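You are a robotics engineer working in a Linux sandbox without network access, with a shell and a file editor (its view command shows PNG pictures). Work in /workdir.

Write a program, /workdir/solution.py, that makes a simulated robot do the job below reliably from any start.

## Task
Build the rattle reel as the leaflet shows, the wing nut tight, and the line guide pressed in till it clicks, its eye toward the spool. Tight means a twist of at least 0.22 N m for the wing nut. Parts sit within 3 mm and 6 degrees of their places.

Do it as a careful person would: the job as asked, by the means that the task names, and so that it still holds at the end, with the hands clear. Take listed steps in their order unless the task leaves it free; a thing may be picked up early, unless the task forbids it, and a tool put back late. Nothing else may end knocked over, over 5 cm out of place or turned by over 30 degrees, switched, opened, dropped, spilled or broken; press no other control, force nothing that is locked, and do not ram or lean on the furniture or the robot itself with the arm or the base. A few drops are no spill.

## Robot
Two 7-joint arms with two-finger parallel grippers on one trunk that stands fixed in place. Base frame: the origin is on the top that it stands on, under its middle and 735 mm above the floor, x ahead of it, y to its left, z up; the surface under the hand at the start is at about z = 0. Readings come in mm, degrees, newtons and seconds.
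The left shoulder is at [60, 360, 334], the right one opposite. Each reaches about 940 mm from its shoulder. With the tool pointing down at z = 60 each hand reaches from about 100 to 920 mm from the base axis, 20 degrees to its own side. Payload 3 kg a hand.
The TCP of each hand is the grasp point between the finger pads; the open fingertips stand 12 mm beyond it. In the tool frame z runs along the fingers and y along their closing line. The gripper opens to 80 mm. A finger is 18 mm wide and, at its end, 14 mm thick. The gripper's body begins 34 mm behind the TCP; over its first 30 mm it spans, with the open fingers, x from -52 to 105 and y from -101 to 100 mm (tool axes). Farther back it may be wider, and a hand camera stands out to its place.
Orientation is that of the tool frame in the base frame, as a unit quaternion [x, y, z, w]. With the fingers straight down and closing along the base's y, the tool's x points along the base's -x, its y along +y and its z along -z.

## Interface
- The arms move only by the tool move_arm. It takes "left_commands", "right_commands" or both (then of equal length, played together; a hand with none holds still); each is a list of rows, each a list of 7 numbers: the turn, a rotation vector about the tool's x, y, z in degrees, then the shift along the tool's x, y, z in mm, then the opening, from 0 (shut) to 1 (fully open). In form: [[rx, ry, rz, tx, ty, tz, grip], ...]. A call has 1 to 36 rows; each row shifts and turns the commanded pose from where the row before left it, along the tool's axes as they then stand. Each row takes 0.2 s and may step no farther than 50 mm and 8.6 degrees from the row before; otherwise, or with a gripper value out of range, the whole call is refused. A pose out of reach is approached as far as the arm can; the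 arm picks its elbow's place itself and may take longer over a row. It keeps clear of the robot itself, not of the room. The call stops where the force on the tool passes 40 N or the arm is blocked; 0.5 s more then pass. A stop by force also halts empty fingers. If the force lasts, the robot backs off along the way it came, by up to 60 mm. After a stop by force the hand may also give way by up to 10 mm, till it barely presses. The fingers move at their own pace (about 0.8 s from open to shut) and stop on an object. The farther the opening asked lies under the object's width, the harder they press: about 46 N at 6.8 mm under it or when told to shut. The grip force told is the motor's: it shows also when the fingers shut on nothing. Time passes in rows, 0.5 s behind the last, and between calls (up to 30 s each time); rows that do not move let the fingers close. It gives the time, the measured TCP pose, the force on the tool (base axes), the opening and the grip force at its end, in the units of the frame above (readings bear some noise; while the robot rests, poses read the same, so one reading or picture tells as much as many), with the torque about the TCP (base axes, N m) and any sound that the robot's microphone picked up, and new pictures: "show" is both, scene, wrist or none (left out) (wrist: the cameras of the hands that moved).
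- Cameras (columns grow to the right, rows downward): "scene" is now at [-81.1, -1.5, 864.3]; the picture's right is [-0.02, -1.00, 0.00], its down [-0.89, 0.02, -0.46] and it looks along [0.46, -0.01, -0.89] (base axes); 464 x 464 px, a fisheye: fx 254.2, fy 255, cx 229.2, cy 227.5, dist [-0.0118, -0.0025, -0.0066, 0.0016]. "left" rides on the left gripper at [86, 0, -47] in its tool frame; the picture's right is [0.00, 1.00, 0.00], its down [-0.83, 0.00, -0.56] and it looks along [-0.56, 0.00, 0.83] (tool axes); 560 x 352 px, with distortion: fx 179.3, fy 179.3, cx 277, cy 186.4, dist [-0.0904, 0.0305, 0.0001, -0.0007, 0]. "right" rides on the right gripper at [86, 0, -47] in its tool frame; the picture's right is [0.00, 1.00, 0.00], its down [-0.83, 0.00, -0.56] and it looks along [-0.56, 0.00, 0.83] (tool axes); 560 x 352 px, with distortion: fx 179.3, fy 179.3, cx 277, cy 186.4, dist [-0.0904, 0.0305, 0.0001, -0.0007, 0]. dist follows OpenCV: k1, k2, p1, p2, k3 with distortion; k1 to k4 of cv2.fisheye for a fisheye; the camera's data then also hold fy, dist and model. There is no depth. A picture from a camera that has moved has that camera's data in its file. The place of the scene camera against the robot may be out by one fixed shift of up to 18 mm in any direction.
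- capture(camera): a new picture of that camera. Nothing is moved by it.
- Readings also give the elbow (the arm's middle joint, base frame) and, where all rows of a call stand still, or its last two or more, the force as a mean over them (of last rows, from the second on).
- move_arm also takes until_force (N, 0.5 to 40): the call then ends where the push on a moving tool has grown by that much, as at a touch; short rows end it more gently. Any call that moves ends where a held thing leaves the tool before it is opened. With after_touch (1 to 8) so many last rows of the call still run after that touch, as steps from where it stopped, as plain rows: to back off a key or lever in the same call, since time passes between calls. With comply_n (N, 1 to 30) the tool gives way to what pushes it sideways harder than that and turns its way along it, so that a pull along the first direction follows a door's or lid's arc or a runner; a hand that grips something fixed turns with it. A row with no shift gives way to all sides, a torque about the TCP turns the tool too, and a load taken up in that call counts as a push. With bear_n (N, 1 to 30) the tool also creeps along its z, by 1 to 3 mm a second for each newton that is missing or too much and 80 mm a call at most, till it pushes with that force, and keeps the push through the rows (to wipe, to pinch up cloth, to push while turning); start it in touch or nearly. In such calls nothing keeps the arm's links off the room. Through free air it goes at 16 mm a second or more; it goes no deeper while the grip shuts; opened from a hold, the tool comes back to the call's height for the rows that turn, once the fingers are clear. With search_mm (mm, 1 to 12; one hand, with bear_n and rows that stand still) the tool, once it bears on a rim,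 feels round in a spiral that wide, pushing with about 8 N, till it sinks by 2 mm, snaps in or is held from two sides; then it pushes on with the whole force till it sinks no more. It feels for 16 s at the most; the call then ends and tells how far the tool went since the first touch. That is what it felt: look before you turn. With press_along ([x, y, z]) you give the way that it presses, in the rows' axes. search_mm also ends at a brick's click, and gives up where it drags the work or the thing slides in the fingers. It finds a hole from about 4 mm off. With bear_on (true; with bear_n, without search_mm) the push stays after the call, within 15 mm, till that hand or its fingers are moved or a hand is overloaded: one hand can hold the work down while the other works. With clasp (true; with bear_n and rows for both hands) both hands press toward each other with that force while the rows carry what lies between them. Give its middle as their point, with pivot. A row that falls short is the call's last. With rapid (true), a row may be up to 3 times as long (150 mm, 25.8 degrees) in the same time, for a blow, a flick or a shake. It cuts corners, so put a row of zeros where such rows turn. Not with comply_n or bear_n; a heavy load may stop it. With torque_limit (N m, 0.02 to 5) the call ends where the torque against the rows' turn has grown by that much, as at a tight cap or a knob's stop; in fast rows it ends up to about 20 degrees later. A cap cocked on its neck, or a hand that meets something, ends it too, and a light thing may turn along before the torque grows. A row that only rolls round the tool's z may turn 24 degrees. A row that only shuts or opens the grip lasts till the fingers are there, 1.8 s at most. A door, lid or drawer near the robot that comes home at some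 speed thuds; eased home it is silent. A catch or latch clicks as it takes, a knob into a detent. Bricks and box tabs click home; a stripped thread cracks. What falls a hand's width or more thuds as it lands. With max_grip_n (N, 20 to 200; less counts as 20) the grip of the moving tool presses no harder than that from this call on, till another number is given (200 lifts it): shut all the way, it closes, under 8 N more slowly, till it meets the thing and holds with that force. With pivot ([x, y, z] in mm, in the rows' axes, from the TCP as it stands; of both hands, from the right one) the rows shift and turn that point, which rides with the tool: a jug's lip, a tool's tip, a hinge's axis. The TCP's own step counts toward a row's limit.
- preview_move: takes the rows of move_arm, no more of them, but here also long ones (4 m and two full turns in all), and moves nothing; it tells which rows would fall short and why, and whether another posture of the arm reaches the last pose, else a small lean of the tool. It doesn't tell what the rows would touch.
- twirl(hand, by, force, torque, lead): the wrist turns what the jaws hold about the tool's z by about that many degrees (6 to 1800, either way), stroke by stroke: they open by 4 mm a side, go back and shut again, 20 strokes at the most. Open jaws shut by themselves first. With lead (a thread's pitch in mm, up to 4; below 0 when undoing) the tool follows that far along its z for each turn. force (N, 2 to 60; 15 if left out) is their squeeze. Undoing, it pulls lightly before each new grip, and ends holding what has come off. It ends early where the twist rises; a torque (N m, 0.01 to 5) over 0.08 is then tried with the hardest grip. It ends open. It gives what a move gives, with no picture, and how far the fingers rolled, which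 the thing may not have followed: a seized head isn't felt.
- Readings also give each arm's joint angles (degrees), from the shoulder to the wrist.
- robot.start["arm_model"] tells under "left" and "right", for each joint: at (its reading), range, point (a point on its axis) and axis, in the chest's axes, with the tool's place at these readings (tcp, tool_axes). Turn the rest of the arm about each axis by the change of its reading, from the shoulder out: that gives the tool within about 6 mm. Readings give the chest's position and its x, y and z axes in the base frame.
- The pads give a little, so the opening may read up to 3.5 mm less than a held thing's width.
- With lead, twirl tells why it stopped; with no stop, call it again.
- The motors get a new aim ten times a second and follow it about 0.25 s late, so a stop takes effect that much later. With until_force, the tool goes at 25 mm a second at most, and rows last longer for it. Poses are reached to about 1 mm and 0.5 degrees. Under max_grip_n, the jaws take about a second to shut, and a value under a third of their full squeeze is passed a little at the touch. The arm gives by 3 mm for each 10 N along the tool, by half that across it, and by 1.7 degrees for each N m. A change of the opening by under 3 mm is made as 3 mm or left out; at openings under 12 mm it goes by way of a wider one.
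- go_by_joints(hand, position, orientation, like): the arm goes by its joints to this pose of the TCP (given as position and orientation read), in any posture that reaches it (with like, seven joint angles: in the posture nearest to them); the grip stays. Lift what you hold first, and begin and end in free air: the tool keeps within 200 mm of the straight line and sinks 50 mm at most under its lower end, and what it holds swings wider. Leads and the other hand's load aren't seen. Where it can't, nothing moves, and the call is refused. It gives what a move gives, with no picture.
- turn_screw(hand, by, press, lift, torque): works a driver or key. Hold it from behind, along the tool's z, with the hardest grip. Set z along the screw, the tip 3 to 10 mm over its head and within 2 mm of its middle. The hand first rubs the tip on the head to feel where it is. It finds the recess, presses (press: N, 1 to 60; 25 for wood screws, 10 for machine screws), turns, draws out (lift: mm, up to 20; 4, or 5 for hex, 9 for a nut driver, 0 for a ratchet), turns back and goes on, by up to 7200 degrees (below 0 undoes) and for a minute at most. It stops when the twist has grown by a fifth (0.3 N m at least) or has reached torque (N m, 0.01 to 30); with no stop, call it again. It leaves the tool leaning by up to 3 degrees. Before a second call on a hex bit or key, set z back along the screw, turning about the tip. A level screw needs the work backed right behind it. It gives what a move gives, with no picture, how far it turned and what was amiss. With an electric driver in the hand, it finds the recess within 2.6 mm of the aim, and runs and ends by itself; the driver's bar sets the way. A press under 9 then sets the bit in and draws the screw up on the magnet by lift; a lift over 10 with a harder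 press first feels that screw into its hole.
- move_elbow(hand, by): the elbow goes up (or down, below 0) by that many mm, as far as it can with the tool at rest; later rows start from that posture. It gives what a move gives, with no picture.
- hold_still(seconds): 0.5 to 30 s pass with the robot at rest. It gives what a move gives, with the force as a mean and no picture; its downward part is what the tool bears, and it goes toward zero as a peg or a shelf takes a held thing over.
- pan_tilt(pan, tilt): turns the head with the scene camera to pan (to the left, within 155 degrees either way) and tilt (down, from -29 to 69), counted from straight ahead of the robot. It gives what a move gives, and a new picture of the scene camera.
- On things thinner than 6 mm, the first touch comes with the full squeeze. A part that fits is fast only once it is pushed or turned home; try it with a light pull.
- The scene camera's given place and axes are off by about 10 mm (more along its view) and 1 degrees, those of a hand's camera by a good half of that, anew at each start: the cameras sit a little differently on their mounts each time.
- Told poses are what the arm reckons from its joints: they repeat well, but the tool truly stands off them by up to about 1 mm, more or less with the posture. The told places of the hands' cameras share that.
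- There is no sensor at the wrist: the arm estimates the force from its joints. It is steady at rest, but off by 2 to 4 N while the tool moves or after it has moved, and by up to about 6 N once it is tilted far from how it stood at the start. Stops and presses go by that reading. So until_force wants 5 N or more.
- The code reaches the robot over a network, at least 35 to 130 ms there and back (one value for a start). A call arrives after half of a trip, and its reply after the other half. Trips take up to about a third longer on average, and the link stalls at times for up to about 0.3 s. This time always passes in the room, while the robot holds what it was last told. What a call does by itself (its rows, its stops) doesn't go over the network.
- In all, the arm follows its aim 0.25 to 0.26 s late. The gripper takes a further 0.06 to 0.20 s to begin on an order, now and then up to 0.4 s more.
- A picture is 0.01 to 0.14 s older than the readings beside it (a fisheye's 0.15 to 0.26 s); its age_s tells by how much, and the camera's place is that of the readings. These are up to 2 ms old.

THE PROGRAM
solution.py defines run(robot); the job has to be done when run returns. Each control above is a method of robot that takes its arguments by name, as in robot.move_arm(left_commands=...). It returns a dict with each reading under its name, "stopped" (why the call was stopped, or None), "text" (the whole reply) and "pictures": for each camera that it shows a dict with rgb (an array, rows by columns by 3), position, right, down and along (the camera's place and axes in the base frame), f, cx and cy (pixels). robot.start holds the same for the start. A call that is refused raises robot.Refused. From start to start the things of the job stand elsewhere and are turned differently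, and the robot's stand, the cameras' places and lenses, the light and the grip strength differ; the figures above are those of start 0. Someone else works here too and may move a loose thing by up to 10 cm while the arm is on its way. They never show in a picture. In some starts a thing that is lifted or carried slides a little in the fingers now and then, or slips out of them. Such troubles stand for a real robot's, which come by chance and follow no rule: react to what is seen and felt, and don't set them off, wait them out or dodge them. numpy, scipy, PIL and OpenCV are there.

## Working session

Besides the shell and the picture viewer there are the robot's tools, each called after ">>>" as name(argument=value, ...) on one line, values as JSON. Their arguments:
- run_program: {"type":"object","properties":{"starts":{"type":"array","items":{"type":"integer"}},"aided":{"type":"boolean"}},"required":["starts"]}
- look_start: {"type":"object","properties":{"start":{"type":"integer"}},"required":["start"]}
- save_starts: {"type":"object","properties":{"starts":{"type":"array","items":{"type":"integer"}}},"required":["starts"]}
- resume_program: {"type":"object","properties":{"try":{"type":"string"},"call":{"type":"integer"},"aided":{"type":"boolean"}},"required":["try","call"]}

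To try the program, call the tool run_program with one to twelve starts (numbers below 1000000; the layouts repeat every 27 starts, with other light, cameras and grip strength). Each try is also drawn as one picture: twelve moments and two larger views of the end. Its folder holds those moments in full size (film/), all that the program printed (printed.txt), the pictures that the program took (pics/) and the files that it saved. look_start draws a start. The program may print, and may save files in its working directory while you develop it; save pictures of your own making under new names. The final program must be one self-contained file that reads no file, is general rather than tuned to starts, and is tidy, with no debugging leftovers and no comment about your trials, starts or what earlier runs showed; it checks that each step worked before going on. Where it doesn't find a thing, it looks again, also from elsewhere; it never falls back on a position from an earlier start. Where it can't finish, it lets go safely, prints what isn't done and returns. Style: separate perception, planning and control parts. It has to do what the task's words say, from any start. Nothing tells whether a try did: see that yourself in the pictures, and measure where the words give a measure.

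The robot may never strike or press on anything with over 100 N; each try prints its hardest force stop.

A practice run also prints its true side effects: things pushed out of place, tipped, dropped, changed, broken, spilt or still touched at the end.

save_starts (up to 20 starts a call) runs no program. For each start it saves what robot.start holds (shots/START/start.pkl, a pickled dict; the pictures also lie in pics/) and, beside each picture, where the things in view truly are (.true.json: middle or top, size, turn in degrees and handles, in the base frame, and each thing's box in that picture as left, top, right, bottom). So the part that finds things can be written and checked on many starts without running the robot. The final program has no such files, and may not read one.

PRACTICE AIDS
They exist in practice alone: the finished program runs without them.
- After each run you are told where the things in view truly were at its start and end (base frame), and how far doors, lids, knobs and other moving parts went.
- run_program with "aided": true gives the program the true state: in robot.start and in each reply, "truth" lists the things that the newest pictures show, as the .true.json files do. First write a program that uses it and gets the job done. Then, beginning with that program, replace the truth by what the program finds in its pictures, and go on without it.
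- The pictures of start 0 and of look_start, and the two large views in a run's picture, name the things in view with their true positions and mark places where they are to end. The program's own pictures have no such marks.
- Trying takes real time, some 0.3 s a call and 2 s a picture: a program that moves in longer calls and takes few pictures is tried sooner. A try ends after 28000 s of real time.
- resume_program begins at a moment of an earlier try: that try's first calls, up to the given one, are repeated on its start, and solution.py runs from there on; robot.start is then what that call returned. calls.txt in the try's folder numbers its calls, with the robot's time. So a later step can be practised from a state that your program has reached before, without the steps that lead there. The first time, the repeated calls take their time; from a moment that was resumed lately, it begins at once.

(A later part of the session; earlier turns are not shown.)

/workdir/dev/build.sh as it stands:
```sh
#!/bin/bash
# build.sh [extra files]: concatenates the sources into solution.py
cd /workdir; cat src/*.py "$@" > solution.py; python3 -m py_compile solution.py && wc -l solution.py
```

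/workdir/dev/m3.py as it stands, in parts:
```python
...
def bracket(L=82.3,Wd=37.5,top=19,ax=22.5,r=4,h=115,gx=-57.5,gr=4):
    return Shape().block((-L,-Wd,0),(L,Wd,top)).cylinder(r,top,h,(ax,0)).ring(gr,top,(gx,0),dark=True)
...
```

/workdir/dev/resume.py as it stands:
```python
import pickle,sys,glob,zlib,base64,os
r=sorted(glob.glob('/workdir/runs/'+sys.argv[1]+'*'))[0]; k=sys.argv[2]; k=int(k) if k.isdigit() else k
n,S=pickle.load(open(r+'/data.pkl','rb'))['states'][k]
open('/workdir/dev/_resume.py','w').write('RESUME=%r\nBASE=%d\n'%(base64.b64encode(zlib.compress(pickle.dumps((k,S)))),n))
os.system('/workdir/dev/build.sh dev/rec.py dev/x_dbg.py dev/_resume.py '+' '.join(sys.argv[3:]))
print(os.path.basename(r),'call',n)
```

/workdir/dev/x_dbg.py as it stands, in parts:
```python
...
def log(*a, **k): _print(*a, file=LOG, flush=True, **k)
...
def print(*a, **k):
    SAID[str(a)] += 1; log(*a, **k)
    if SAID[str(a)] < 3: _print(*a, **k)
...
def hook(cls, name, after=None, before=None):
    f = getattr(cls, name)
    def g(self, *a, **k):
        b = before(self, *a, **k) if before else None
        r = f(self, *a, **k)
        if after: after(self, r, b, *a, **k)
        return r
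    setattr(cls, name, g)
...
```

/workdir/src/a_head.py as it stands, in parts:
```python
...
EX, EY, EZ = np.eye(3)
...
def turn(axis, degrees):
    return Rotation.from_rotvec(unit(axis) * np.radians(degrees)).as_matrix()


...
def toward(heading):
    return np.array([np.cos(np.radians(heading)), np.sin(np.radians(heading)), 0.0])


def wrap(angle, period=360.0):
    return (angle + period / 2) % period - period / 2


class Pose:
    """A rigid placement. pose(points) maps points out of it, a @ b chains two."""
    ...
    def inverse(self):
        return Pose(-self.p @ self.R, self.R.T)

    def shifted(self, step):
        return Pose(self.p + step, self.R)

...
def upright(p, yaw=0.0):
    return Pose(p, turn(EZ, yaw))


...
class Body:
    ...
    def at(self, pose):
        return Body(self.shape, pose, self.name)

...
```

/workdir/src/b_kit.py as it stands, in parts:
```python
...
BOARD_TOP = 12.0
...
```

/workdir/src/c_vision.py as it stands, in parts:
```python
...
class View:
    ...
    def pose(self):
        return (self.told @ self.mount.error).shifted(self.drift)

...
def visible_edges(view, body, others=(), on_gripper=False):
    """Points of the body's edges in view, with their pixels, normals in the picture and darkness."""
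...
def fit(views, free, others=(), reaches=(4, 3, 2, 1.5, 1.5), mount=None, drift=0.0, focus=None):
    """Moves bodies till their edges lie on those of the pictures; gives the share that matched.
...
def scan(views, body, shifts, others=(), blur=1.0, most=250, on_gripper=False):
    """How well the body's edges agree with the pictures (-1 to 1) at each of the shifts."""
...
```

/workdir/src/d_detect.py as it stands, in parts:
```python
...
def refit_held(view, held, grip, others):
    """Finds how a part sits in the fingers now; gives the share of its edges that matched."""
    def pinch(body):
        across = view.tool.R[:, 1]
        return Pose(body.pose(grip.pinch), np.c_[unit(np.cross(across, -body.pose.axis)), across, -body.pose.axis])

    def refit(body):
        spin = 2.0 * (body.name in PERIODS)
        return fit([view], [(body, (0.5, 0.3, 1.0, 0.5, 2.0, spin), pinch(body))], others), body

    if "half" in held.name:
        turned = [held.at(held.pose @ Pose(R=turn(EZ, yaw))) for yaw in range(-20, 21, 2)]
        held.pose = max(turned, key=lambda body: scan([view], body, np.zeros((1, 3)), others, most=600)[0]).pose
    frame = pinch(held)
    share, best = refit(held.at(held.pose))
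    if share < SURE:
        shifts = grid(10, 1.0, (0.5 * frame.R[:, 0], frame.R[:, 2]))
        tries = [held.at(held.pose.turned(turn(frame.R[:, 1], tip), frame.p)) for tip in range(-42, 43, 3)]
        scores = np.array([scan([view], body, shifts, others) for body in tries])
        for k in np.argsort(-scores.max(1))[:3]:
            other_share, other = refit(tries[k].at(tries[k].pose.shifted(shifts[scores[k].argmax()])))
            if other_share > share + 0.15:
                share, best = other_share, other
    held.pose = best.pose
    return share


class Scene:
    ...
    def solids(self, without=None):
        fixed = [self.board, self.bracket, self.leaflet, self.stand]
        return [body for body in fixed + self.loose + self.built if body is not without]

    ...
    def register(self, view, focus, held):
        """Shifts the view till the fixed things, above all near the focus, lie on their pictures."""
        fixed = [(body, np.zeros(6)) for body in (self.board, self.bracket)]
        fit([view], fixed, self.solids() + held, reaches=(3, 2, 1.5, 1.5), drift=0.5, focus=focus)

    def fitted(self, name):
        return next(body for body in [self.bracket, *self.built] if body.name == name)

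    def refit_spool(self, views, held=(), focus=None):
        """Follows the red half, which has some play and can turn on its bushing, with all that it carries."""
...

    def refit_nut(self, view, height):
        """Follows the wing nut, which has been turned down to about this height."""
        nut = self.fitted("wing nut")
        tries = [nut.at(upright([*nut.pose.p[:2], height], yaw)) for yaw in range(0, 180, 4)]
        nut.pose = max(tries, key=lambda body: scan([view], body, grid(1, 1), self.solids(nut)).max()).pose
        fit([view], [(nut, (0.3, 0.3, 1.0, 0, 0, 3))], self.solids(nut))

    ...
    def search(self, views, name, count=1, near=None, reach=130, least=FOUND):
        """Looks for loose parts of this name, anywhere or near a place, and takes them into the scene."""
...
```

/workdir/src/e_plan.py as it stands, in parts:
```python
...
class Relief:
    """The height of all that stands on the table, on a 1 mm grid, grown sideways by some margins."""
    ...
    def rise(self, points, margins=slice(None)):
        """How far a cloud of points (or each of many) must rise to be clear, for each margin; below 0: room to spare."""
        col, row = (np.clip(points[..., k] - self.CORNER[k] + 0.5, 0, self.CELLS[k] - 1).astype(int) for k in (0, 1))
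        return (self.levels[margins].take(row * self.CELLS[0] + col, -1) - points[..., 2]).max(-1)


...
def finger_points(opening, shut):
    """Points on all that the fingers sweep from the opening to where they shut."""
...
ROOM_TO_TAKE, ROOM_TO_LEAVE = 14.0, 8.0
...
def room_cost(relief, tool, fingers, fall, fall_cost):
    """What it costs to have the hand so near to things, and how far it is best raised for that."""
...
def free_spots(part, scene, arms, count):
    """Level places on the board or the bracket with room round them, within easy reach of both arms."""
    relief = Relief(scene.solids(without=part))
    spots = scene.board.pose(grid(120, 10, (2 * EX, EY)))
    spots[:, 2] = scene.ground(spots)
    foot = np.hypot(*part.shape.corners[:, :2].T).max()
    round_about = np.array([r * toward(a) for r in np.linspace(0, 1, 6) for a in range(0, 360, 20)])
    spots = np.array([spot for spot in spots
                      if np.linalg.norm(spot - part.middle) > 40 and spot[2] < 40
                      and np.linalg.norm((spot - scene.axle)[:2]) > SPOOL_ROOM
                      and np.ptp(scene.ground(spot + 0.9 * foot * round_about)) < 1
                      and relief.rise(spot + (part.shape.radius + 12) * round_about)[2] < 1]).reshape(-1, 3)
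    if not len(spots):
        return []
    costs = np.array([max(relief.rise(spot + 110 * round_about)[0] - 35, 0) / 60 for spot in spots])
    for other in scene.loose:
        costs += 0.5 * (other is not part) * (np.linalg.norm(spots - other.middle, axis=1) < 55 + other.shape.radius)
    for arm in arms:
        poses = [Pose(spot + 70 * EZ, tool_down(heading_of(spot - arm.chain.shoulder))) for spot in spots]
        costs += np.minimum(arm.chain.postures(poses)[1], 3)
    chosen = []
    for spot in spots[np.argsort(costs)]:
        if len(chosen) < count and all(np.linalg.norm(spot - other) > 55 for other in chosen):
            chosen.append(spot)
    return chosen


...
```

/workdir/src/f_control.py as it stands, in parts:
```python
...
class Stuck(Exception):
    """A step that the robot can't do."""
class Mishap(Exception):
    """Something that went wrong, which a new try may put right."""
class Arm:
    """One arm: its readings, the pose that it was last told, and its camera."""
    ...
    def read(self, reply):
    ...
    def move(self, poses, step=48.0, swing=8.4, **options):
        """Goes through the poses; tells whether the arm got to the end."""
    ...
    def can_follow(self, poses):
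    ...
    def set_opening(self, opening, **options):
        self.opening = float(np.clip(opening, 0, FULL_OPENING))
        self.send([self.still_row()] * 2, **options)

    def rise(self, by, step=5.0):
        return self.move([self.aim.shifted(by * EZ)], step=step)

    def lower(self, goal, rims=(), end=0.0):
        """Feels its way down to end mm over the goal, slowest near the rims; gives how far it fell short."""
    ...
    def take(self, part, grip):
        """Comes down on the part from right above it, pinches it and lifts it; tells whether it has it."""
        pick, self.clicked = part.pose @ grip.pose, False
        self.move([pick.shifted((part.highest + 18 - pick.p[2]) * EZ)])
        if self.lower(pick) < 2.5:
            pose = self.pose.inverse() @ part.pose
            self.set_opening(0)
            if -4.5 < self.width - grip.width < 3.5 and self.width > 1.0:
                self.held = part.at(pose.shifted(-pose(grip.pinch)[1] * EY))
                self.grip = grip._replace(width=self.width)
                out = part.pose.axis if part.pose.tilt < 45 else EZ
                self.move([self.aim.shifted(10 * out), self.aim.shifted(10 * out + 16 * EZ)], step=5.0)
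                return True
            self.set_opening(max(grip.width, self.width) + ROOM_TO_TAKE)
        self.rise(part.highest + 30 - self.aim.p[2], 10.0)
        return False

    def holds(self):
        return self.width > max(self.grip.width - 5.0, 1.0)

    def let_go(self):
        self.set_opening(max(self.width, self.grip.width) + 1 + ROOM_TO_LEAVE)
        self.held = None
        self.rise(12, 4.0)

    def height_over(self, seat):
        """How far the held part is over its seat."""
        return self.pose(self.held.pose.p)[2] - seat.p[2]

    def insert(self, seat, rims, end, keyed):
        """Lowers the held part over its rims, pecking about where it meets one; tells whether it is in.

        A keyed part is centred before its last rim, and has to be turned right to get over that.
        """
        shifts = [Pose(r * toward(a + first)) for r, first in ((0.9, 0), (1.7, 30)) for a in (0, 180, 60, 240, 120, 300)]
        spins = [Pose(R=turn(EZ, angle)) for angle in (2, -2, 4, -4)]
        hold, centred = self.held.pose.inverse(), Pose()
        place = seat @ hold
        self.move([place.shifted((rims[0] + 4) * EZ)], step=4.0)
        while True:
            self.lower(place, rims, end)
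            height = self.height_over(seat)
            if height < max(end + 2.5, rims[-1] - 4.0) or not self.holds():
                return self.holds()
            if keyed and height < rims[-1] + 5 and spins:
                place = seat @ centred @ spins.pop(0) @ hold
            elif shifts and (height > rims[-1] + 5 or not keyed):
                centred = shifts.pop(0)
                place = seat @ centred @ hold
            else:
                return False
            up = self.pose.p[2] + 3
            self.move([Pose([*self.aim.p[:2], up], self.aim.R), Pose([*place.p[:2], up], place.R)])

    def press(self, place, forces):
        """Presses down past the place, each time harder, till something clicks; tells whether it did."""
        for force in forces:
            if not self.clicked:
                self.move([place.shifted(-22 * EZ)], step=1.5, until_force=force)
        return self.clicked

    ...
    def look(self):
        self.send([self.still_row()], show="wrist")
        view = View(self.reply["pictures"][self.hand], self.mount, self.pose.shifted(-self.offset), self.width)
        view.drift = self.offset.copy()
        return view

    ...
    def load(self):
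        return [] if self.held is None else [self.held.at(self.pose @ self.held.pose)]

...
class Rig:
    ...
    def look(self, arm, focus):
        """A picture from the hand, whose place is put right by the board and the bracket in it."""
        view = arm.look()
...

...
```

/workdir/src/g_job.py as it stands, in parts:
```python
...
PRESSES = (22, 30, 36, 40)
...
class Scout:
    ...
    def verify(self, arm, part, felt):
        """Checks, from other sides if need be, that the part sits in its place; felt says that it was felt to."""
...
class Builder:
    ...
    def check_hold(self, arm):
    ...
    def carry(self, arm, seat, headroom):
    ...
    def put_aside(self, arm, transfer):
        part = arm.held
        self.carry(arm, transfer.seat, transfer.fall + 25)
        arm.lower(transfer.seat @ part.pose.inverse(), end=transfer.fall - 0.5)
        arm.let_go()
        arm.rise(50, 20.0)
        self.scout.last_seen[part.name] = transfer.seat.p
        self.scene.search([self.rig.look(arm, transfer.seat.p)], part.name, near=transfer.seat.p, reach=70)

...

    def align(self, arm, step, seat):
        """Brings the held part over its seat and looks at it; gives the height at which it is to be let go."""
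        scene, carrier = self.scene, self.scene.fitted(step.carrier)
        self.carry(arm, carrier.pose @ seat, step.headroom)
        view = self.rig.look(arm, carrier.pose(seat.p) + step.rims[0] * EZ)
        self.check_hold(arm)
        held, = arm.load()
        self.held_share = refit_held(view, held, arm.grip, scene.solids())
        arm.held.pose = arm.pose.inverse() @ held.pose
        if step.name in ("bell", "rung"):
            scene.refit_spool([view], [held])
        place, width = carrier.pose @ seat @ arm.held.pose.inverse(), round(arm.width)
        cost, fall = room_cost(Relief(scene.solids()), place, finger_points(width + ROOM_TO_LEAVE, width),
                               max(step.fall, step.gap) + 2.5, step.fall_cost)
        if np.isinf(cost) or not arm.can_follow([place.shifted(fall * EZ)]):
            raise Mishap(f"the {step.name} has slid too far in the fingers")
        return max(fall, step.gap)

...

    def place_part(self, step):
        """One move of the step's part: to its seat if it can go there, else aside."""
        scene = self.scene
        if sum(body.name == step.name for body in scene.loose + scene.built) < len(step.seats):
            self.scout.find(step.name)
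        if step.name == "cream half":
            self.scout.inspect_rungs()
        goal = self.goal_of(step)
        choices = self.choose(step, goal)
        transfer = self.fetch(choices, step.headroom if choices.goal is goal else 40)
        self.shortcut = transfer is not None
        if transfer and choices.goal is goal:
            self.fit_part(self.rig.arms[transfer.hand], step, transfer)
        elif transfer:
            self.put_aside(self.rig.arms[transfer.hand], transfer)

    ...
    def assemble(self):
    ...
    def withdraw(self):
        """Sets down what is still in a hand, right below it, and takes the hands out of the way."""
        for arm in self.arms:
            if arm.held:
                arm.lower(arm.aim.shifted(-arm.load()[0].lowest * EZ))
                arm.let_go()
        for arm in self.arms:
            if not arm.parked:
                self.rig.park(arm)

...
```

>>> resume_program(try="037_start23", call=290, aided=true)

```text
start 23: the program ran to its end; ended at 594 s after 74 calls; force stops 0; side effects: reel cover is still touched; picture: runs/039_start23/film.png
truly, at the start (base frame, mm): spool spacer middle [386.0, -335.0, 18.0], turned 121.0 degrees; spool bushing middle [377.0, -111.0, 47.0], turned -45.0 degrees; red spool half middle [222.0, -291.0, 31.0], turned -129.0 degrees; cream spool half middle [238.0, 26.0, 24.0], turned -45.0 degrees; reel bell middle [454.0, -187.0, 21.0], turned -29.0 degrees; reel bell middle [373.0, -178.0, 21.0], turned 53.0 degrees; reel bell middle [494.0, -334.0, 21.0], turned 146.0 degrees; spool rung middle [451.0, -249.0, 42.0], turned -45.0 degrees; spool rung middle [487.0, -284.0, 42.0], turned -45.0 degrees; spool rung middle [522.0, -320.0, 42.0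], turned -45.0 degrees; spool rung middle [490.0, -210.0, 42.0], turned -45.0 degrees; spool rung middle [525.0, -245.0, 42.0], turned -45.0 degrees; spool rung middle [561.0, -281.0, 42.0], turned -45.0 degrees; drag washer middle [419.0, -153.0, 22.0], turned -45.0 degrees; wing nut middle [577.0, -328.0, 13.0], turned 108.0 degrees; line guide middle [430.0, -411.0, 49.0], turned -45.0 degrees
truly, at the end (base frame, mm): red spool half middle [303.0, -216.0, 65.0], turned -40.0 degrees; cream spool half middle [303.0, -216.0, 132.0], turned -24.0 degrees; spool rung middle [268.0, -229.0, 73.0], turned -9.0 degrees; spool rung middle [275.0, -192.0, 73.0], turned -59.0 degrees; wing nut middle [292.0, -56.0, 22.0], turned 61.0 degrees; line guide middle [430.0, -412.0, 49.0], turned -45.0 degrees; reel bracket middle [287.0, -200.0, 70.0], turned -45.0 degrees; reel parts board middle [320.0, -168.0, 18.0], turned -45.0 degrees; reel leaflet middle [498.0, 27.0, 133.0], turned -43.0 degrees
seat [ 303.6 -216.6   86.9] 19.182568218994582 held tilt 0.23796601185486005
(0, 0, 0) [(8, np.float64(23.4)), (14, np.float64(22.6)), (20, np.float64(19.6)), (28, np.float64(9.2))] [ 0.4 -0.4] [-0.9  7.5 18.7] [('red', [303.0, -217.0, 65.0], -40.0, 0), ('cre', [303.0, -217.0, 111.0], -26.0, 0)]
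(-0.8, 0, 0) [(8, np.float64(9.4)), (14, np.float64(9.4)), (20, np.float64(9.4)), (28, np.float64(9.1))] [ 0.8 -0.7] [-0.8  9.3 21.8] [('red', [303.0, -217.0, 65.0], -40.0, 0), ('cre', [303.0, -217.0, 111.0], -26.0, 0)]
(0, 0.8, 0) [(8, np.float64(16.4)), (14, np.float64(16.2)), (20, np.float64(15.9)), (28, np.float64(9.0))] [ 0.4 -0.6] [-0.1 -2.4  1.1] [('red', [303.0, -216.0, 65.0], -40.0, 0), ('cre', [303.0, -216.0, 111.0], -26.0, 0)]
(0.8, 0, 0) [(8, np.float64(20.9)), (14, np.float64(20.8)), (20, np.float64(20.8)), (28, np.float64(20.7))] [ 0.6 -0.6] [-0.9  0.8  1.4] [('red', [304.0, -216.0, 65.0], -40.0, 0), ('cre', [304.0, -217.0, 122.0], -26.0, 0)]
(0, -0.8, 0) [(8, np.float64(20.9)), (14, np.float64(20.8)), (20, np.float64(20.6)), (28, np.float64(20.4))] [0.7 0. ] [-2.1  1.   0. ] [('red', [303.0, -216.0, 65.0], -40.0, 0), ('cre', [303.0, -217.0, 122.0], -26.0, 0)]
(0, 0, -1) [(8, np.float64(20.2)), (14, np.float64(20.1)), (20, np.float64(20.0)), (28, np.float64(19.7))] [-0.1 -0.1] [ 0.2 -1.3  0. ] [('red', [303.0, -216.0, 65.0], -40.0, 0), ('cre', [303.0, -217.0, 121.0], -27.0, 0)]
(0, 0, 2) [(8, np.float64(9.0)), (14, np.float64(9.0)), (20, np.float64(9.1)), (28, np.float64(8.8))] [ 0.4 -0.8] [-2.3  7.1 21.8] [('red', [303.0, -216.0, 65.0], -40.0, 0), ('cre', [303.0, -217.0, 110.0], -24.0, 0)]
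FAIL at 12 call 364  keyed=step.name == "cream half")   File "solution.py", line 2296, in _i     raise Stuck('done') <run_path>.Stuck: done
```

```bash
cd /workdir; cat > dev/x_e.py <<'E'
def tr(arm):
    arm.look(); return [(t['name'][:3], t['centre'], t['yaw'], t['tilt']) for t in arm.robot.truth if any(k in t['name'] for k in ('half',))]
def _i(arm, seat, rims, end, keyed):
    print('seat', seat.p, seat.yaw, 'held tilt', (arm.pose @ arm.held.pose).tilt); hold = arm.held.pose.inverse(); held = arm.held
    for dx, dy, yaw in ((0, 0, 0), (-0.8, 0, 0), (0, 0.8, 0), (0.8, 0, 0), (0, -0.8, 0), (-1.6, 0, 0), (-0.8, 0, -2), (-0.8, 0, 2), (-0.8, 0, 4)):
        place = (seat @ Pose(R=turn(EZ, yaw))).shifted(np.array([dx, dy, 0])) @ hold
        arm.move([place.shifted(30 * EZ)], step=4.0)
        arm.lower(place, rims, 0); h = arm.height_over(seat); a = tr(arm)
        arm.set_opening(35); b = tr(arm)
        print((dx, dy, yaw), round(float(h), 1), a, '->', b)
        z = [t[1][2] for t in b if t[0] == 'cre'][0] - 99
        arm.move([(seat @ hold).shifted(z * EZ)], step=4.0); arm.set_opening(0)
        arm.move([(seat @ hold).shifted(30 * EZ)], step=4.0); log('   up', arm.force, arm.width, tr(arm))
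    raise Stuck('done')
Arm.insert = _i
def experiment(B): B.assemble()
E
python3 dev/resume.py 037_start23 c290 dev/x_e.py
```

```text
2298 solution.py
037_start23 call 290
```

>>> resume_program(try="037_start23", call=290, aided=true)

```text
start 23: the program ran to its end; ended at 599 s after 99 calls; force stops 0; side effects: reel cover is still touched; picture: runs/040_start23/film.png
truly, at the start (base frame, mm): spool spacer middle [386.0, -335.0, 18.0], turned 121.0 degrees; spool bushing middle [377.0, -111.0, 47.0], turned -45.0 degrees; red spool half middle [222.0, -291.0, 31.0], turned -129.0 degrees; cream spool half middle [238.0, 26.0, 24.0], turned -45.0 degrees; reel bell middle [454.0, -187.0, 21.0], turned -29.0 degrees; reel bell middle [373.0, -178.0, 21.0], turned 53.0 degrees; reel bell middle [494.0, -334.0, 21.0], turned 146.0 degrees; spool rung middle [451.0, -249.0, 42.0], turned -45.0 degrees; spool rung middle [487.0, -284.0, 42.0], turned -45.0 degrees; spool rung middle [522.0, -320.0, 42.0], turned -45.0 degrees; spool rung middle [490.0, -210.0, 42.0], turned -45.0 degrees; spool rung middle [525.0, -245.0, 42.0], turned -45.0 degrees; spool rung middle [561.0, -281.0, 42.0], turned -45.0 degrees; drag washer middle [419.0, -153.0, 22.0], turned -45.0 degrees; wing nut middle [577.0, -328.0, 13.0], turned 108.0 degrees; line guide middle [430.0, -411.0, 49.0], turned -45.0 degrees
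truly, at the end (base frame, mm): red spool half middle [303.0, -216.0, 65.0], turned -39.0 degrees; cream spool half middle [302.0, -217.0, 129.0], turned -31.0 degrees; spool rung middle [268.0, -230.0, 73.0], turned -8.0 degrees; spool rung middle [274.0, -192.0, 73.0], turned -58.0 degrees; wing nut middle [292.0, -56.0, 22.0], turned 61.0 degrees; line guide middle [430.0, -412.0, 49.0], turned -45.0 degrees; reel bracket middle [287.0, -200.0, 70.0], turned -45.0 degrees; reel parts board middle [320.0, -168.0, 18.0], turned -45.0 degrees; reel leaflet middle [498.0, 27.0, 133.0], turned -43.0 degrees
seat [ 303.5 -216.6   86.9] 19.205953877376544 held tilt 0.5801407297050577
(0, 0, 0) 10.8 [('red', [303.0, -216.0, 65.0], -40.0, 0), ('cre', [303.0, -216.0, 109.0], -38.0, 1)] -> [('red', [303.0, -216.0, 65.0], -40.0, 0), ('cre', [303.0, -216.0, 99.0], -40.0, 0)]
(-0.8, 0, 0) 21.8 [('red', [303.0, -216.0, 65.0], -40.0, 0), ('cre', [302.0, -217.0, 122.0], -29.0, 4)] -> [('red', [303.0, -216.0, 65.0], -39.0, 0), ('cre', [303.0, -216.0, 111.0], -32.0, 0)]
(0, 0.8, 0) 13.1 [('red', [304.0, -216.0, 65.0], -39.0, 0), ('cre', [304.0, -217.0, 112.0], -31.0, 0)] -> [('red', [304.0, -216.0, 65.0], -39.0, 0), ('cre', [304.0, -216.0, 111.0], -31.0, 0)]
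(0.8, 0, 0) 12.1 [('red', [304.0, -215.0, 65.0], -39.0, 0), ('cre', [304.0, -217.0, 111.0], -31.0, 0)] -> [('red', [304.0, -215.0, 65.0], -39.0, 0), ('cre', [304.0, -216.0, 111.0], -31.0, 0)]
(0, -0.8, 0) 11.4 [('red', [304.0, -216.0, 65.0], -39.0, 0), ('cre', [304.0, -217.0, 111.0], -31.0, 0)] -> [('red', [304.0, -216.0, 65.0], -39.0, 0), ('cre', [304.0, -217.0, 111.0], -31.0, 0)]
(-1.6, 0, 0) 16.2 [('red', [303.0, -216.0, 65.0], -39.0, 0), ('cre', [302.0, -216.0, 115.0], -31.0, 1)] -> [('red', [303.0, -216.0, 65.0], -39.0, 0), ('cre', [303.0, -215.0, 111.0], -31.0, 0)]
(-0.8, 0, -2) 12.2 [('red', [303.0, -216.0, 65.0], -39.0, 0), ('cre', [303.0, -217.0, 111.0], -32.0, 0)] -> [('red', [303.0, -216.0, 65.0], -39.0, 0), ('cre', [303.0, -217.0, 111.0], -32.0, 0)]
(-0.8, 0, 2) 11.9 [('red', [303.0, -216.0, 65.0], -39.0, 0), ('cre', [303.0, -217.0, 111.0], -28.0, 0)] -> [('red', [303.0, -216.0, 65.0], -39.0, 0), ('cre', [303.0, -217.0, 111.0], -28.0, 0)]
(-0.8, 0, 4) 11.5 [('red', [303.0, -216.0, 65.0], -39.0, 0), ('cre', [303.0, -217.0, 111.0], -25.0, 0)] -> [('red', [303.0, -216.0, 65.0], -39.0, 0), ('cre', [303.0, -217.0, 111.0], -25.0, 0)]
FAIL at 12 call 389  keyed=step.name == "cream half")   File "solution.py", line 2296, in _i     raise Stuck('done') <run_path>.Stuck: done
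```

```bash
cd /workdir; grep -E "up|held" runs/040_start23/log.txt
```

```text
 held 0.70 end 0.0 d [ 0.2 -0.1 -0.3] [-0.1  0.5 -3.7] off [ 0.2  0.7 -0.6] yaw -160.8
seat [ 303.5 -216.6   86.9] 19.205953877376544 held tilt 0.5801407297050577
   up [-0.9  0.2 -2. ] 24.8 [('red', [303.0, -216.0, 65.0], -40.0, 0), ('cre', [303.0, -217.0, 129.0], -40.0, 0)]
   up [-1.9  2.4 -1.8] 23.7 [('red', [304.0, -216.0, 65.0], -39.0, 0), ('cre', [304.0, -217.0, 129.0], -31.0, 0)]
   up [-1.7  0.4 -3.2] 23.7 [('red', [304.0, -215.0, 65.0], -39.0, 0), ('cre', [304.0, -216.0, 129.0], -31.0, 0)]
   up [-1.2  0.8 -2.7] 23.7 [('red', [304.0, -216.0, 65.0], -39.0, 0), ('cre', [304.0, -217.0, 129.0], -31.0, 0)]
   up [ 0.3  1.  -2. ] 23.7 [('red', [304.0, -216.0, 65.0], -39.0, 0), ('cre', [304.0, -217.0, 129.0], -31.0, 0)]
   up [-0.1  1.  -2.6] 23.7 [('red', [303.0, -216.0, 65.0], -39.0, 0), ('cre', [303.0, -217.0, 129.0], -31.0, 0)]
   up [-1.4  0.7 -2.4] 23.7 [('red', [303.0, -216.0, 65.0], -39.0, 0), ('cre', [303.0, -217.0, 129.0], -30.0, 0)]
   up [-0.7  2.  -1.1] 23.7 [('red', [303.0, -216.0, 65.0], -39.0, 0), ('cre', [303.0, -217.0, 129.0], -29.0, 0)]
   up [ 0.2  0.8 -1.7] 23.7 [('red', [303.0, -216.0, 65.0], -39.0, 0), ('cre', [302.0, -217.0, 129.0], -31.0, 0)]
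```

```bash
cd /workdir; cat > /tmp/g.py <<'E'
import glob,re,collections
S=collections.defaultdict(list)
for f in sorted(glob.glob('runs/0[23]*/log.txt')):
    if int(f[5:8])<24 or int(f[5:8])>37: continue
    name=None;cur=None
    for l in open(f):
        m=re.match(r'\d+ (\w+) (.*) call',l)
        if m: name=m.group(2); cur=None
        if l.startswith(' held'):
            cur=[]; S[name].append((f[5:-8],cur))
        if 'touch holding' in l and cur is not None: cur.append(float(re.search(r'\[(.*?)\]',l).group(1).split()[2]))
for n,v in S.items(): print(n,len(v),[(a,b) for a,b in v if b])
E
python3 /tmp/g.py; python3 - <<'E'
import json,glob,re
for f in sorted(glob.glob('/workdir/runs/0[23]*/log.txt')):
    L=open(f).read().split('\n')
    for i,l in enumerate(L):
        if re.match(r'\d+ \w+ (red|cream) half',l):
            for k in L[i+1:i+12]:
                if re.match(r'\d+ ',k): break
                if k.startswith((' take',' held')): print(f[14:-8],l.split()[2],k[:130])
E
```

```text
None 4 [('024_start6', [14.5]), ('027_start6', [8.9]), ('029_start6', [15.3, 15.4, 14.1, 15.1, 14.8, 13.2, 15.1, 15.1, 14.0, 14.9, 15.2, 9.1])]
cream half 4 [('037_start23', [23.5, 23.1, 22.7, 22.7, 22.5, 22.5, 22.4, 22.5, 22.7, 21.5, 24.3, 23.2, 11.7, 11.8, 12.0, 11.5, 11.8, 29.7])]
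washer 3 []
wing nut 3 [('030_start6', [5.7])]
guide 3 [('030_start6', [9.7, 9.7, 9.8, 9.8, 9.9]), ('037_start2', [8.8, 8.8])]
spacer 10 [('031_start8', [96.1])]
bushing 10 []
red half 10 []
bell 20 [('031_start8', [27.9, 27.2, 27.4, 27.4, 27.3, 27.4, 27.2])]
rung 25 [('037_start23', [5.5]), ('037_start7', [6.4, 6.8])]
030_start6 cream  take l c0.1 lean 0 hd -52>-109 fall 0 agr 0.82 moved [0.4 0.  0.1] w 25.0/26
030_start6 cream  held 0.76 end 0.0 d [-0.2 -0.2 -0.8] [-0.1  0.1 -0.1] off [-0.5  0.5 -0.5] yaw 78.2
031_start0 red  take l c6.5 lean 20 hd -117>113 fall 11 agr 0.66 moved [ 1.4  1.  -0.8] w 21.1/22
031_start0 red  held 0.65 end 11.2 d [-0.1 -0.  -0.8] [-2.   0.1 -2.9] off [ 2.   0.5 -0.2] 
031_start2 red  take l c5.6 lean 19 hd 178>-82 fall 11 agr 0.74 moved [0.9 1.  0.1] w 21.3/22
031_start2 red  held 0.64 end 11.5 d [ 0.1  0.  -0.9] [ 0.   0.6 -1.3] off [ 0.9 -0.3 -0.6] 
031_start23 red  take l c9.9 lean -20 hd 29>-7 fall 9 agr 0.75 moved [ 1.3  0.7 -0.5] w 19.9/22
031_start23 red  held 0.56 end 10.1 d [-0.1 -0.2 -0.3] [0.2 0.3 0.3] off [ 0.3  0.3 -0.5] 
031_start5 red  take l c3.3 lean -20 hd -68>-67 fall 9 agr 0.78 moved [ 0.  -0.3 -0. ] w 19.9/22
031_start5 red  held 0.78 end 8.1 d [-0.4 -0.3 -0.1] [ 0.3  0.1 -0. ] off [-0.   0.6 -0.5] 
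031_start7 red  take l c6.2 lean 21 hd -160>-142 fall 11 agr 0.64 moved [ 1.5  0.1 -0.7] w 21.1/22
031_start7 red  held 0.68 end 11.2 d [-1.3 -0.  -0.2] [ 0.5 -0.6  0.5] off [ 0.4 -0.6 -0.5] 
031_start8 red  take l c5.1 lean -20 hd -37>-128 fall 11 agr 0.80 moved [ 0.7 -0.1 -0.1] w 21.1/22
031_start8 red  held 0.84 end 10.7 d [-0.4  0.   0.1] [ 0.   0.1 -0.1] off [ 0.2  0.1 -0.6] 
037_start2 red  take l c6.2 lean -42 hd 13>-7 fall 6 agr 0.71 moved [2.1 1.3 0.1] w 20.0/22
037_start2 red  held 0.70 end 6.4 d [ 0.3 -0.1 -0.1] [-0.2 -0.1 -0.2] off [ 0.3  0.4 -0. ] 
037_start2 cream  take l c0.5 lean 0 hd -36>-23 fall 0 agr 0.83 moved [ 0.6  0.8 -0.1] w 25.0/26
037_start2 cream  held 0.74 end 0.0 d [-0.2 -0.2  0.2] [ 0.   0.2 -0.1] off [ 0.8  0.2 -1.1] yaw 74.8
037_start23 red  take l c6.0 lean 20 hd -151>-67 fall 7 agr 0.57 moved [ 0.6 -0.3 -0.6] w 19.9/22
037_start23 red  held 0.63 end 9.5 d [-0.3 -0.2 -0.8] [-0.4 -0.2 -0.8] off [ 0.9 -0.5 -0.3] 
037_start23 cream  take l c0.4 lean 0 hd -8>-3 fall 0 agr 0.78 moved [ 0.4  0.4 -0. ] w 25.1/26
037_start23 cream  held 0.67 end 0.0 d [-0.  -0.2 -0.2] [-0.2  0.4 -1.9] off [ 0.3  0.7 -0.8] yaw -160.7
037_start7 red  take r c4.2 lean -62 hd -21>-8 fall 0 agr 0.67 moved [ 1.  -0.7 -0.5] w 20.8/22
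037_start7 red  held 0.75 end 0.0 d [-0.2  0.   0.5] [ 0.1 -0.6 -0.3] off [0.1 0.3 0.1] 
037_start7 cream  take l c0.4 lean 0 hd -139>4 fall 0 agr 0.87 moved [ 0.2 -0.1 -0. ] w 23.5/26
037_start7 cream  held 0.76 end 0.0 d [ 0.2  0.  -0.5] [-0.   0.1 -0.1] off [ 0.5  0.2 -0.7] yaw 71.3
037_start8 red  take l c4.5 lean -20 hd -38>-7 fall 11 agr 0.79 moved [ 0.7 -0.1 -0. ] w 21.1/22
037_start8 red  held 0.77 end 11.2 d [ 0.6 -0.1 -1.3] [ 0.2  0.1 -0. ] off [ 0.1  0.2 -0.5] 
038_start23 cream  take l c0.4 lean 0 hd -8>-3 fall 0 agr 0.77 moved [0.6 0.4 0. ] w 25.1/26
038_start23 cream  held 0.67 end 0.0 d [-1.4 -0.2 -0.5] [-0.1  0.3 -1.9] off [ 0.5  0.5 -0.8] yaw -160.7
039_start23 cream  take l c0.4 lean 0 hd -8>-3 fall 0 agr 0.77 moved [0.6 0.5 0. ] w 25.1/26
039_start23 cream  held 0.69 end 0.0 d [-0.2 -0.2 -0.5] [-0.   0.3 -0.1] off [ 0.4  0.6 -0.8] yaw -160.8
```

```bash
cd /workdir; python3 - <<'E'
import re
def sub(f,a,b):
    s=open(f).read(); assert s.count(a)==1,(f,a,s.count(a)); open(f,'w').write(s.replace(a,b))
f='src/f_control.py'
s=open(f).read()
a=s.index('    def insert(self'); b=s.index('    def press(self')
s=s[:a]+'''    def insert(self, seat, rims, end, snug):
        """Lowers the held part over its rims, pecking about where it meets one; tells whether it is in.

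        A snug part may bind as soon as it enters its second rim, and would then pull out what it sits on.
        """
        shifts = [r * toward(a + first) for r, first in ((0.9, 0), (1.7, 30)) for a in (0, 180, 60, 240, 120, 300)]
        place, deep = seat @ self.held.pose.inverse(), rims[1] - 0.8 if snug else rims[-1] - 4.0
        way = [place.shifted((rims[0] + 4) * EZ)]
        for shift, next_shift in zip([0 * EZ, *shifts], [*shifts, 0 * EZ]):
            self.move(way, step=4.0)
            self.lower(place.shifted(shift), rims, end)
            if self.height_over(seat) < max(end + 2.5, deep) or not self.holds():
                return self.holds()
            way = [Pose([*p[:2], self.pose.p[2] + 3], place.R) for p in (self.aim.p, place.p + next_shift)]
        return snug and self.height_over(seat) < rims[0] - 4.0

'''+s[b:]
open(f,'w').write(s)
sub(f,'''        if self.lower(pick) < 2.5:
            pose = self.pose.inverse() @ part.pose
            self.set_opening(0)
            if -4.5 < self.width - grip.width < 3.5 and self.width > 1.0:
                self.held = part.at(pose.shifted(-pose(grip.pinch)[1] * EY))
                self.grip = grip._replace(width=self.width)
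                out = part.pose.axis if part.pose.tilt < 45 else EZ
                self.move([self.aim.shifted(10 * out), self.aim.shifted(10 * out + 16 * EZ)], step=5.0)
                return True
            self.set_opening(max(grip.width, self.width) + ROOM_TO_TAKE)
        self.rise(part.highest + 30 - self.aim.p[2], 10.0)
        return False
''','''        if self.lower(pick) < 2.5 and self.pinch(part, grip):
            out = part.pose.axis if part.pose.tilt < 45 else EZ
            self.move([self.aim.shifted(10 * out), self.aim.shifted(10 * out + 16 * EZ)], step=5.0)
            return True
        self.rise(part.highest + 30 - self.aim.p[2], 10.0)
        return False

    def pinch(self, part, grip):
        """Shuts the fingers on the part, and opens them again unless they find its width; tells which."""
        pose = self.pose.inverse() @ part.pose
        self.set_opening(0)
        if -4.5 < self.width - grip.width < 3.5 and self.width > 1.0:
            self.held = part.at(pose.shifted(-pose(grip.pinch)[1] * EY))
            self.grip = grip._replace(width=self.width)
            return True
        self.set_opening(max(grip.width, self.width) + ROOM_TO_TAKE)
        return False
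''')
sub(f,'''        self.set_opening(max(self.width, self.grip.width) + 1 + ROOM_TO_LEAVE)
        self.held = None
        self.rise(12, 4.0)
''','''        self.set_opening(self.grip.width + 1 + ROOM_TO_LEAVE)
        self.held = None
''')
sub(f,'''        return self.move([self.aim.shifted(by * EZ)], step=step)
''','''        """Goes straight up, slowly at first."""
        slow = [self.aim.shifted(k * EZ) for k in (4, 8, 12) if k < by]
        return self.move([*slow, self.aim.shifted(by * EZ)], step=step)
''')
f='src/g_job.py'
s=open(f).read()
a=s.index('    def align(self'); b=s.index('    def place_part(self')
s=s[:a]+'''    def study_hold(self, arm, view):
        """Finds how the part sits in the fingers; the hand rises for that if something hides the part."""
        held, = arm.load()
        hidden = len(visible_edges(view, held, self.scene.solids())[0]) < 0.7 * len(visible_edges(view, held)[0])
        if hidden:
            arm.rise(55, 20.0)
            view = arm.look()
            held, = arm.load()
        self.check_hold(arm)
        self.held_share = refit_held(view, held, arm.grip, self.scene.solids())
        arm.held.pose = arm.pose.inverse() @ held.pose
        if hidden:
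            arm.move([arm.aim.shifted(-55 * EZ)], step=15.0)

    def align(self, arm, step, seat):
        """Brings the held part over its seat and looks at it; gives the height at which it is to be let go."""
        scene, carrier = self.scene, self.scene.fitted(step.carrier)
        self.carry(arm, carrier.pose @ seat, step.headroom)
        view = self.rig.look(arm, carrier.pose(seat.p) + step.rims[0] * EZ)
        if step.carrier == "red half":
            scene.refit_spool([view], arm.load())
        self.study_hold(arm, view)
        place, width = carrier.pose @ seat @ arm.held.pose.inverse(), round(arm.width)
        cost, fall = room_cost(Relief(scene.solids()), place, finger_points(width + ROOM_TO_LEAVE, width),
                               max(step.fall, step.gap) + 2.5, step.fall_cost)
        if np.isinf(cost) or not arm.can_follow([place.shifted(fall * EZ)]):
            raise Mishap(f"the {step.name} has slid too far in the fingers")
        return max(fall, step.gap)

    def work_down(self, arm, step, seat):
        """Lets the cream half right itself where it has stopped, and turns it afresh while it hangs on the rungs."""
        for spin in (0, 0, 3, -3, 0, 6, -6, 0):
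            half, = arm.load()
            start = half.pose.p
            arm.let_go()
            self.scene.follow_down(self.rig.look(arm, half.middle), half, seat)
            if half.pose.p[2] < seat.p[2] + 4:
                return
            arm.move([arm.aim.shifted(half.pose.p - start)], step=4.0)
            if not arm.pinch(half, arm.grip):
                break
            arm.rise(4)
            self.study_hold(arm, self.rig.look(arm, half.middle))
            place = seat @ Pose(R=turn(EZ, spin)) @ arm.held.pose.inverse()
            arm.move([Pose([*place.p[:2], arm.aim.p[2]], place.R)], swing=4.0)
            arm.lower(place, step.rims)
        arm.let_go()
        raise Stuck("the cream half won't go onto the rungs")

    def fit_part(self, arm, step, transfer):
        scene, carrier = self.scene, self.scene.fitted(step.carrier)
        seat = carrier.pose.inverse() @ transfer.seat
        for _ in range(3):
            end = self.align(arm, step, seat)
            inside = arm.insert(carrier.pose @ seat, step.rims, end, snug="half" in step.name)
            if inside or not arm.holds():
                break
            arm.rise(step.headroom - arm.height_over(carrier.pose @ seat))
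        else:
            raise Mishap(f"the {step.name} won't go in")
        part = arm.held.at(carrier.pose @ seat)
        clear = max(arm.aim.p[2] + step.headroom - arm.height_over(part.pose), 150)
        if inside and step.name == "guide":
            self.clicked = arm.press(part.pose @ arm.held.pose.inverse(), PRESSES)
        elif inside and step.name == "cream half" and arm.height_over(part.pose) > 2.5:
            self.work_down(arm, step, part.pose)
        arm.let_go()
        scene.built.append(part)
        arm.rise(clear - arm.aim.p[2], 20.0)
        self.scout.verify(arm, part, inside)

'''+s[b:]
open(f,'w').write(s)
sub(f,'arm.rise(50, 20.0)','arm.rise(62, 20.0)')
sub(f,'''                arm.lower(arm.aim.shifted(-arm.load()[0].lowest * EZ))
                arm.let_go()
''','''                arm.lower(arm.aim.shifted(-arm.load()[0].lowest * EZ))
                arm.let_go()
                arm.rise(40)
''')
f='src/d_detect.py'
sub(f,'''        fixed = [(body, np.zeros(6)) for body in (self.board, self.bracket)]
        fit([view], fixed, self.solids() + held, reaches=(3, 2, 1.5, 1.5), drift=0.5, focus=focus)
''','''        before = self.bracket.pose
        play = np.array([0.5, 0.5, 0, 0, 0, 0.25]) * (np.linalg.norm((focus - before.p)[:2]) < 75)
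        fit([view], [(self.board, np.zeros(6)), (self.bracket, play)], self.solids() + held,
            reaches=(3, 2, 1.5, 1.5), drift=0.5, focus=focus)
        for body in self.built:
            body.pose = self.bracket.pose @ before.inverse() @ body.pose
''')
sub(f,'''        """Shifts the view till the fixed things, above all near the focus, lie on their pictures."""''',
'''        """Shifts the view till the fixed things, above all near the focus, lie on their pictures.

        The bracket has some play on the board: a look at it follows that, with all that it carries.
        """''')
sub(f,'''    def refit_nut(self''','''    def follow_down(self, view, half, seat):
        """Finds a half that was let go on its way to the seat: it may have sunk, and turned a little."""
        shifts = np.outer(np.arange(-1.0, half.pose.p[2] - seat.p[2] + 4), EZ)
        tries = [half.at(upright(seat.p, seat.yaw + spin)) for spin in range(-28, 29, 2)]
        scores = np.array([scan([view], body, shifts, self.solids(), most=600) for body in tries])
        best, shift = np.unravel_index(scores.argmax(), scores.shape)
        half.pose = tries[best].pose.shifted(shifts[shift])
        fit([view], [(half, (0.3, 0.3, 1.0, 0.5, 0.5, 2))], self.solids())

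    def refit_nut(self''')
sub(f,'''            if other_share > share + 0.15:''','''            if other_share > max(share + 0.15, 0.45):''')
f='src/e_plan.py'
sub(f,'''if np.linalg.norm(spot - part.middle) > 40 and spot[2] < 40''','''if np.linalg.norm(spot - part.middle) > 40 and spot[2] < BOARD_TOP + 3''')
sub(f,'Level places on the board or the bracket with','Level places on the board with')
E
cat > dev/x_e.py <<'E'
def tr(arm):
    return [(t['name'][:3], t['centre'], t['yaw'], t['tilt']) for t in arm.robot.truth if any(k in t['name'] for k in ('half',))]
hook(Scene, 'follow_down', lambda sc, r, b, v, half, seat: print('follow', half.pose.p - seat.p, '%.1f %.1f' % (wrap(half.pose.yaw - seat.yaw), seat.yaw), tr(BB.arms[0])))
_in = Arm.insert
def _i(arm, seat, *a, **k):
    print('seat', seat.p, BB.scene.axle, arm.offset)
    return _in(arm, seat @ Pose([0.8, 0, 0], turn(EZ, 7)), *a, **k)
Arm.insert = _i
def experiment(B):
    global BB; BB = B; B.assemble()
E
python3 dev/resume.py 037_start23 c290 dev/x_e.py
```

```text
2337 solution.py
037_start23 call 290
```

```bash
cd /workdir; python3 - <<'E'
s=open('dev/x_e.py').read()
s=s.replace("    return _in(arm, seat @","    if arm.held.name != 'cream half': return _in(arm, seat, *a, **k)\n    return _in(arm, seat @")
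open('dev/x_e.py','w').write(s)
E
python3 dev/resume.py 037_start23 c290 dev/x_e.py
```

```text
2338 solution.py
037_start23 call 290
```

>>> resume_program(try="037_start23", call=290, aided=true)

```text
start 23: the program ran to its end; ended at 1030 s after 351 calls; force stops 0; side effects: none; picture: runs/041_start23/film.png
truly, at the start (base frame, mm): spool spacer middle [386.0, -335.0, 18.0], turned 121.0 degrees; spool bushing middle [377.0, -111.0, 47.0], turned -45.0 degrees; red spool half middle [222.0, -291.0, 31.0], turned -129.0 degrees; cream spool half middle [238.0, 26.0, 24.0], turned -45.0 degrees; reel bell middle [454.0, -187.0, 21.0], turned -29.0 degrees; reel bell middle [373.0, -178.0, 21.0], turned 53.0 degrees; reel bell middle [494.0, -334.0, 21.0], turned 146.0 degrees; spool rung middle [451.0, -249.0, 42.0], turned -45.0 degrees; spool rung middle [487.0, -284.0, 42.0], turned -45.0 degrees; spool rung middle [522.0, -320.0, 42.0], turned -45.0 degrees; spool rung middle [490.0, -210.0, 42.0], turned -45.0 degrees; spool rung middle [525.0, -245.0, 42.0], turned -45.0 degrees; spool rung middle [561.0, -281.0, 42.0], turned -45.0 degrees; drag washer middle [419.0, -153.0, 22.0], turned -45.0 degrees; wing nut middle [577.0, -328.0, 13.0], turned 108.0 degrees; line guide middle [430.0, -411.0, 49.0], turned -45.0 degrees
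truly, at the end (base frame, mm): red spool half middle [303.0, -216.0, 65.0], turned -41.0 degrees; cream spool half middle [302.0, -215.0, 99.0], turned -41.0 degrees; reel bell middle [296.0, -195.0, 64.0], turned -110.0 degrees; spool rung middle [267.0, -228.0, 73.0], turned -10.0 degrees; spool rung middle [274.0, -191.0, 73.0], turned -60.0 degrees; spool rung middle [310.0, -178.0, 73.0], turned -82.0 degrees; drag washer middle [303.0, -215.0, 113.0], turned 26.0 degrees; wing nut middle [303.0, -215.0, 125.0], turned -125.0 degrees; line guide middle [247.0, -157.0, 52.0], turned -45.0 degrees; reel leaflet middle [498.0, 27.0, 133.0], turned -43.0 degrees
seat [ 302.7 -216.    86.8] [ 302.9 -215.2   12.7] [ 0.5 -0.1 -1.1]
follow [ 0.8 -0.2 12.9] 6.6 19.9 [('red', [303.0, -216.0, 65.0], -41.0, 0), ('cre', [304.0, -216.0, 111.0], -33.0, 0)]
follow [-0.2 -0.3  1.2] 0.2 19.9 [('red', [303.0, -216.0, 65.0], -41.0, 0), ('cre', [303.0, -216.0, 99.0], -40.0, 0)]
seat [ 302.2 -215.4  112.7] [ 302.2 -215.4   12.7] [ 0.2 -0.1 -0.7]
Trying again: the wing nut isn't where it was.
seat [ 302.2 -215.5  123.4] [ 302.2 -215.5   12.7] [ 0.1 -0.4 -1. ]
  screwed True 2230 0.0
seat [ 247.1 -158.6   22.7] [ 303.8 -215.1   12.7] [ 0.7 -1.5 -0.6]
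seat [ 247.8 -157.9   22.7] [ 304.2 -214.6   12.7] [ 0.9 -2.  -0.3]
seat [ 248.1 -157.7   22.7] [ 304.5 -214.4   12.7] [ 1.  -1.9 -0.2]
Trying again: the guide won't go in.
Trying again: the guide isn't where it was.
Trying again: the guide isn't where it was.
Trying again: the guide lies a little off.
seat [ 247.5 -157.7   22.7] [ 303.9 -214.4   12.7] [ 0.1 -0.5  0.4]
END call 641 t 1030 short 4 0
```

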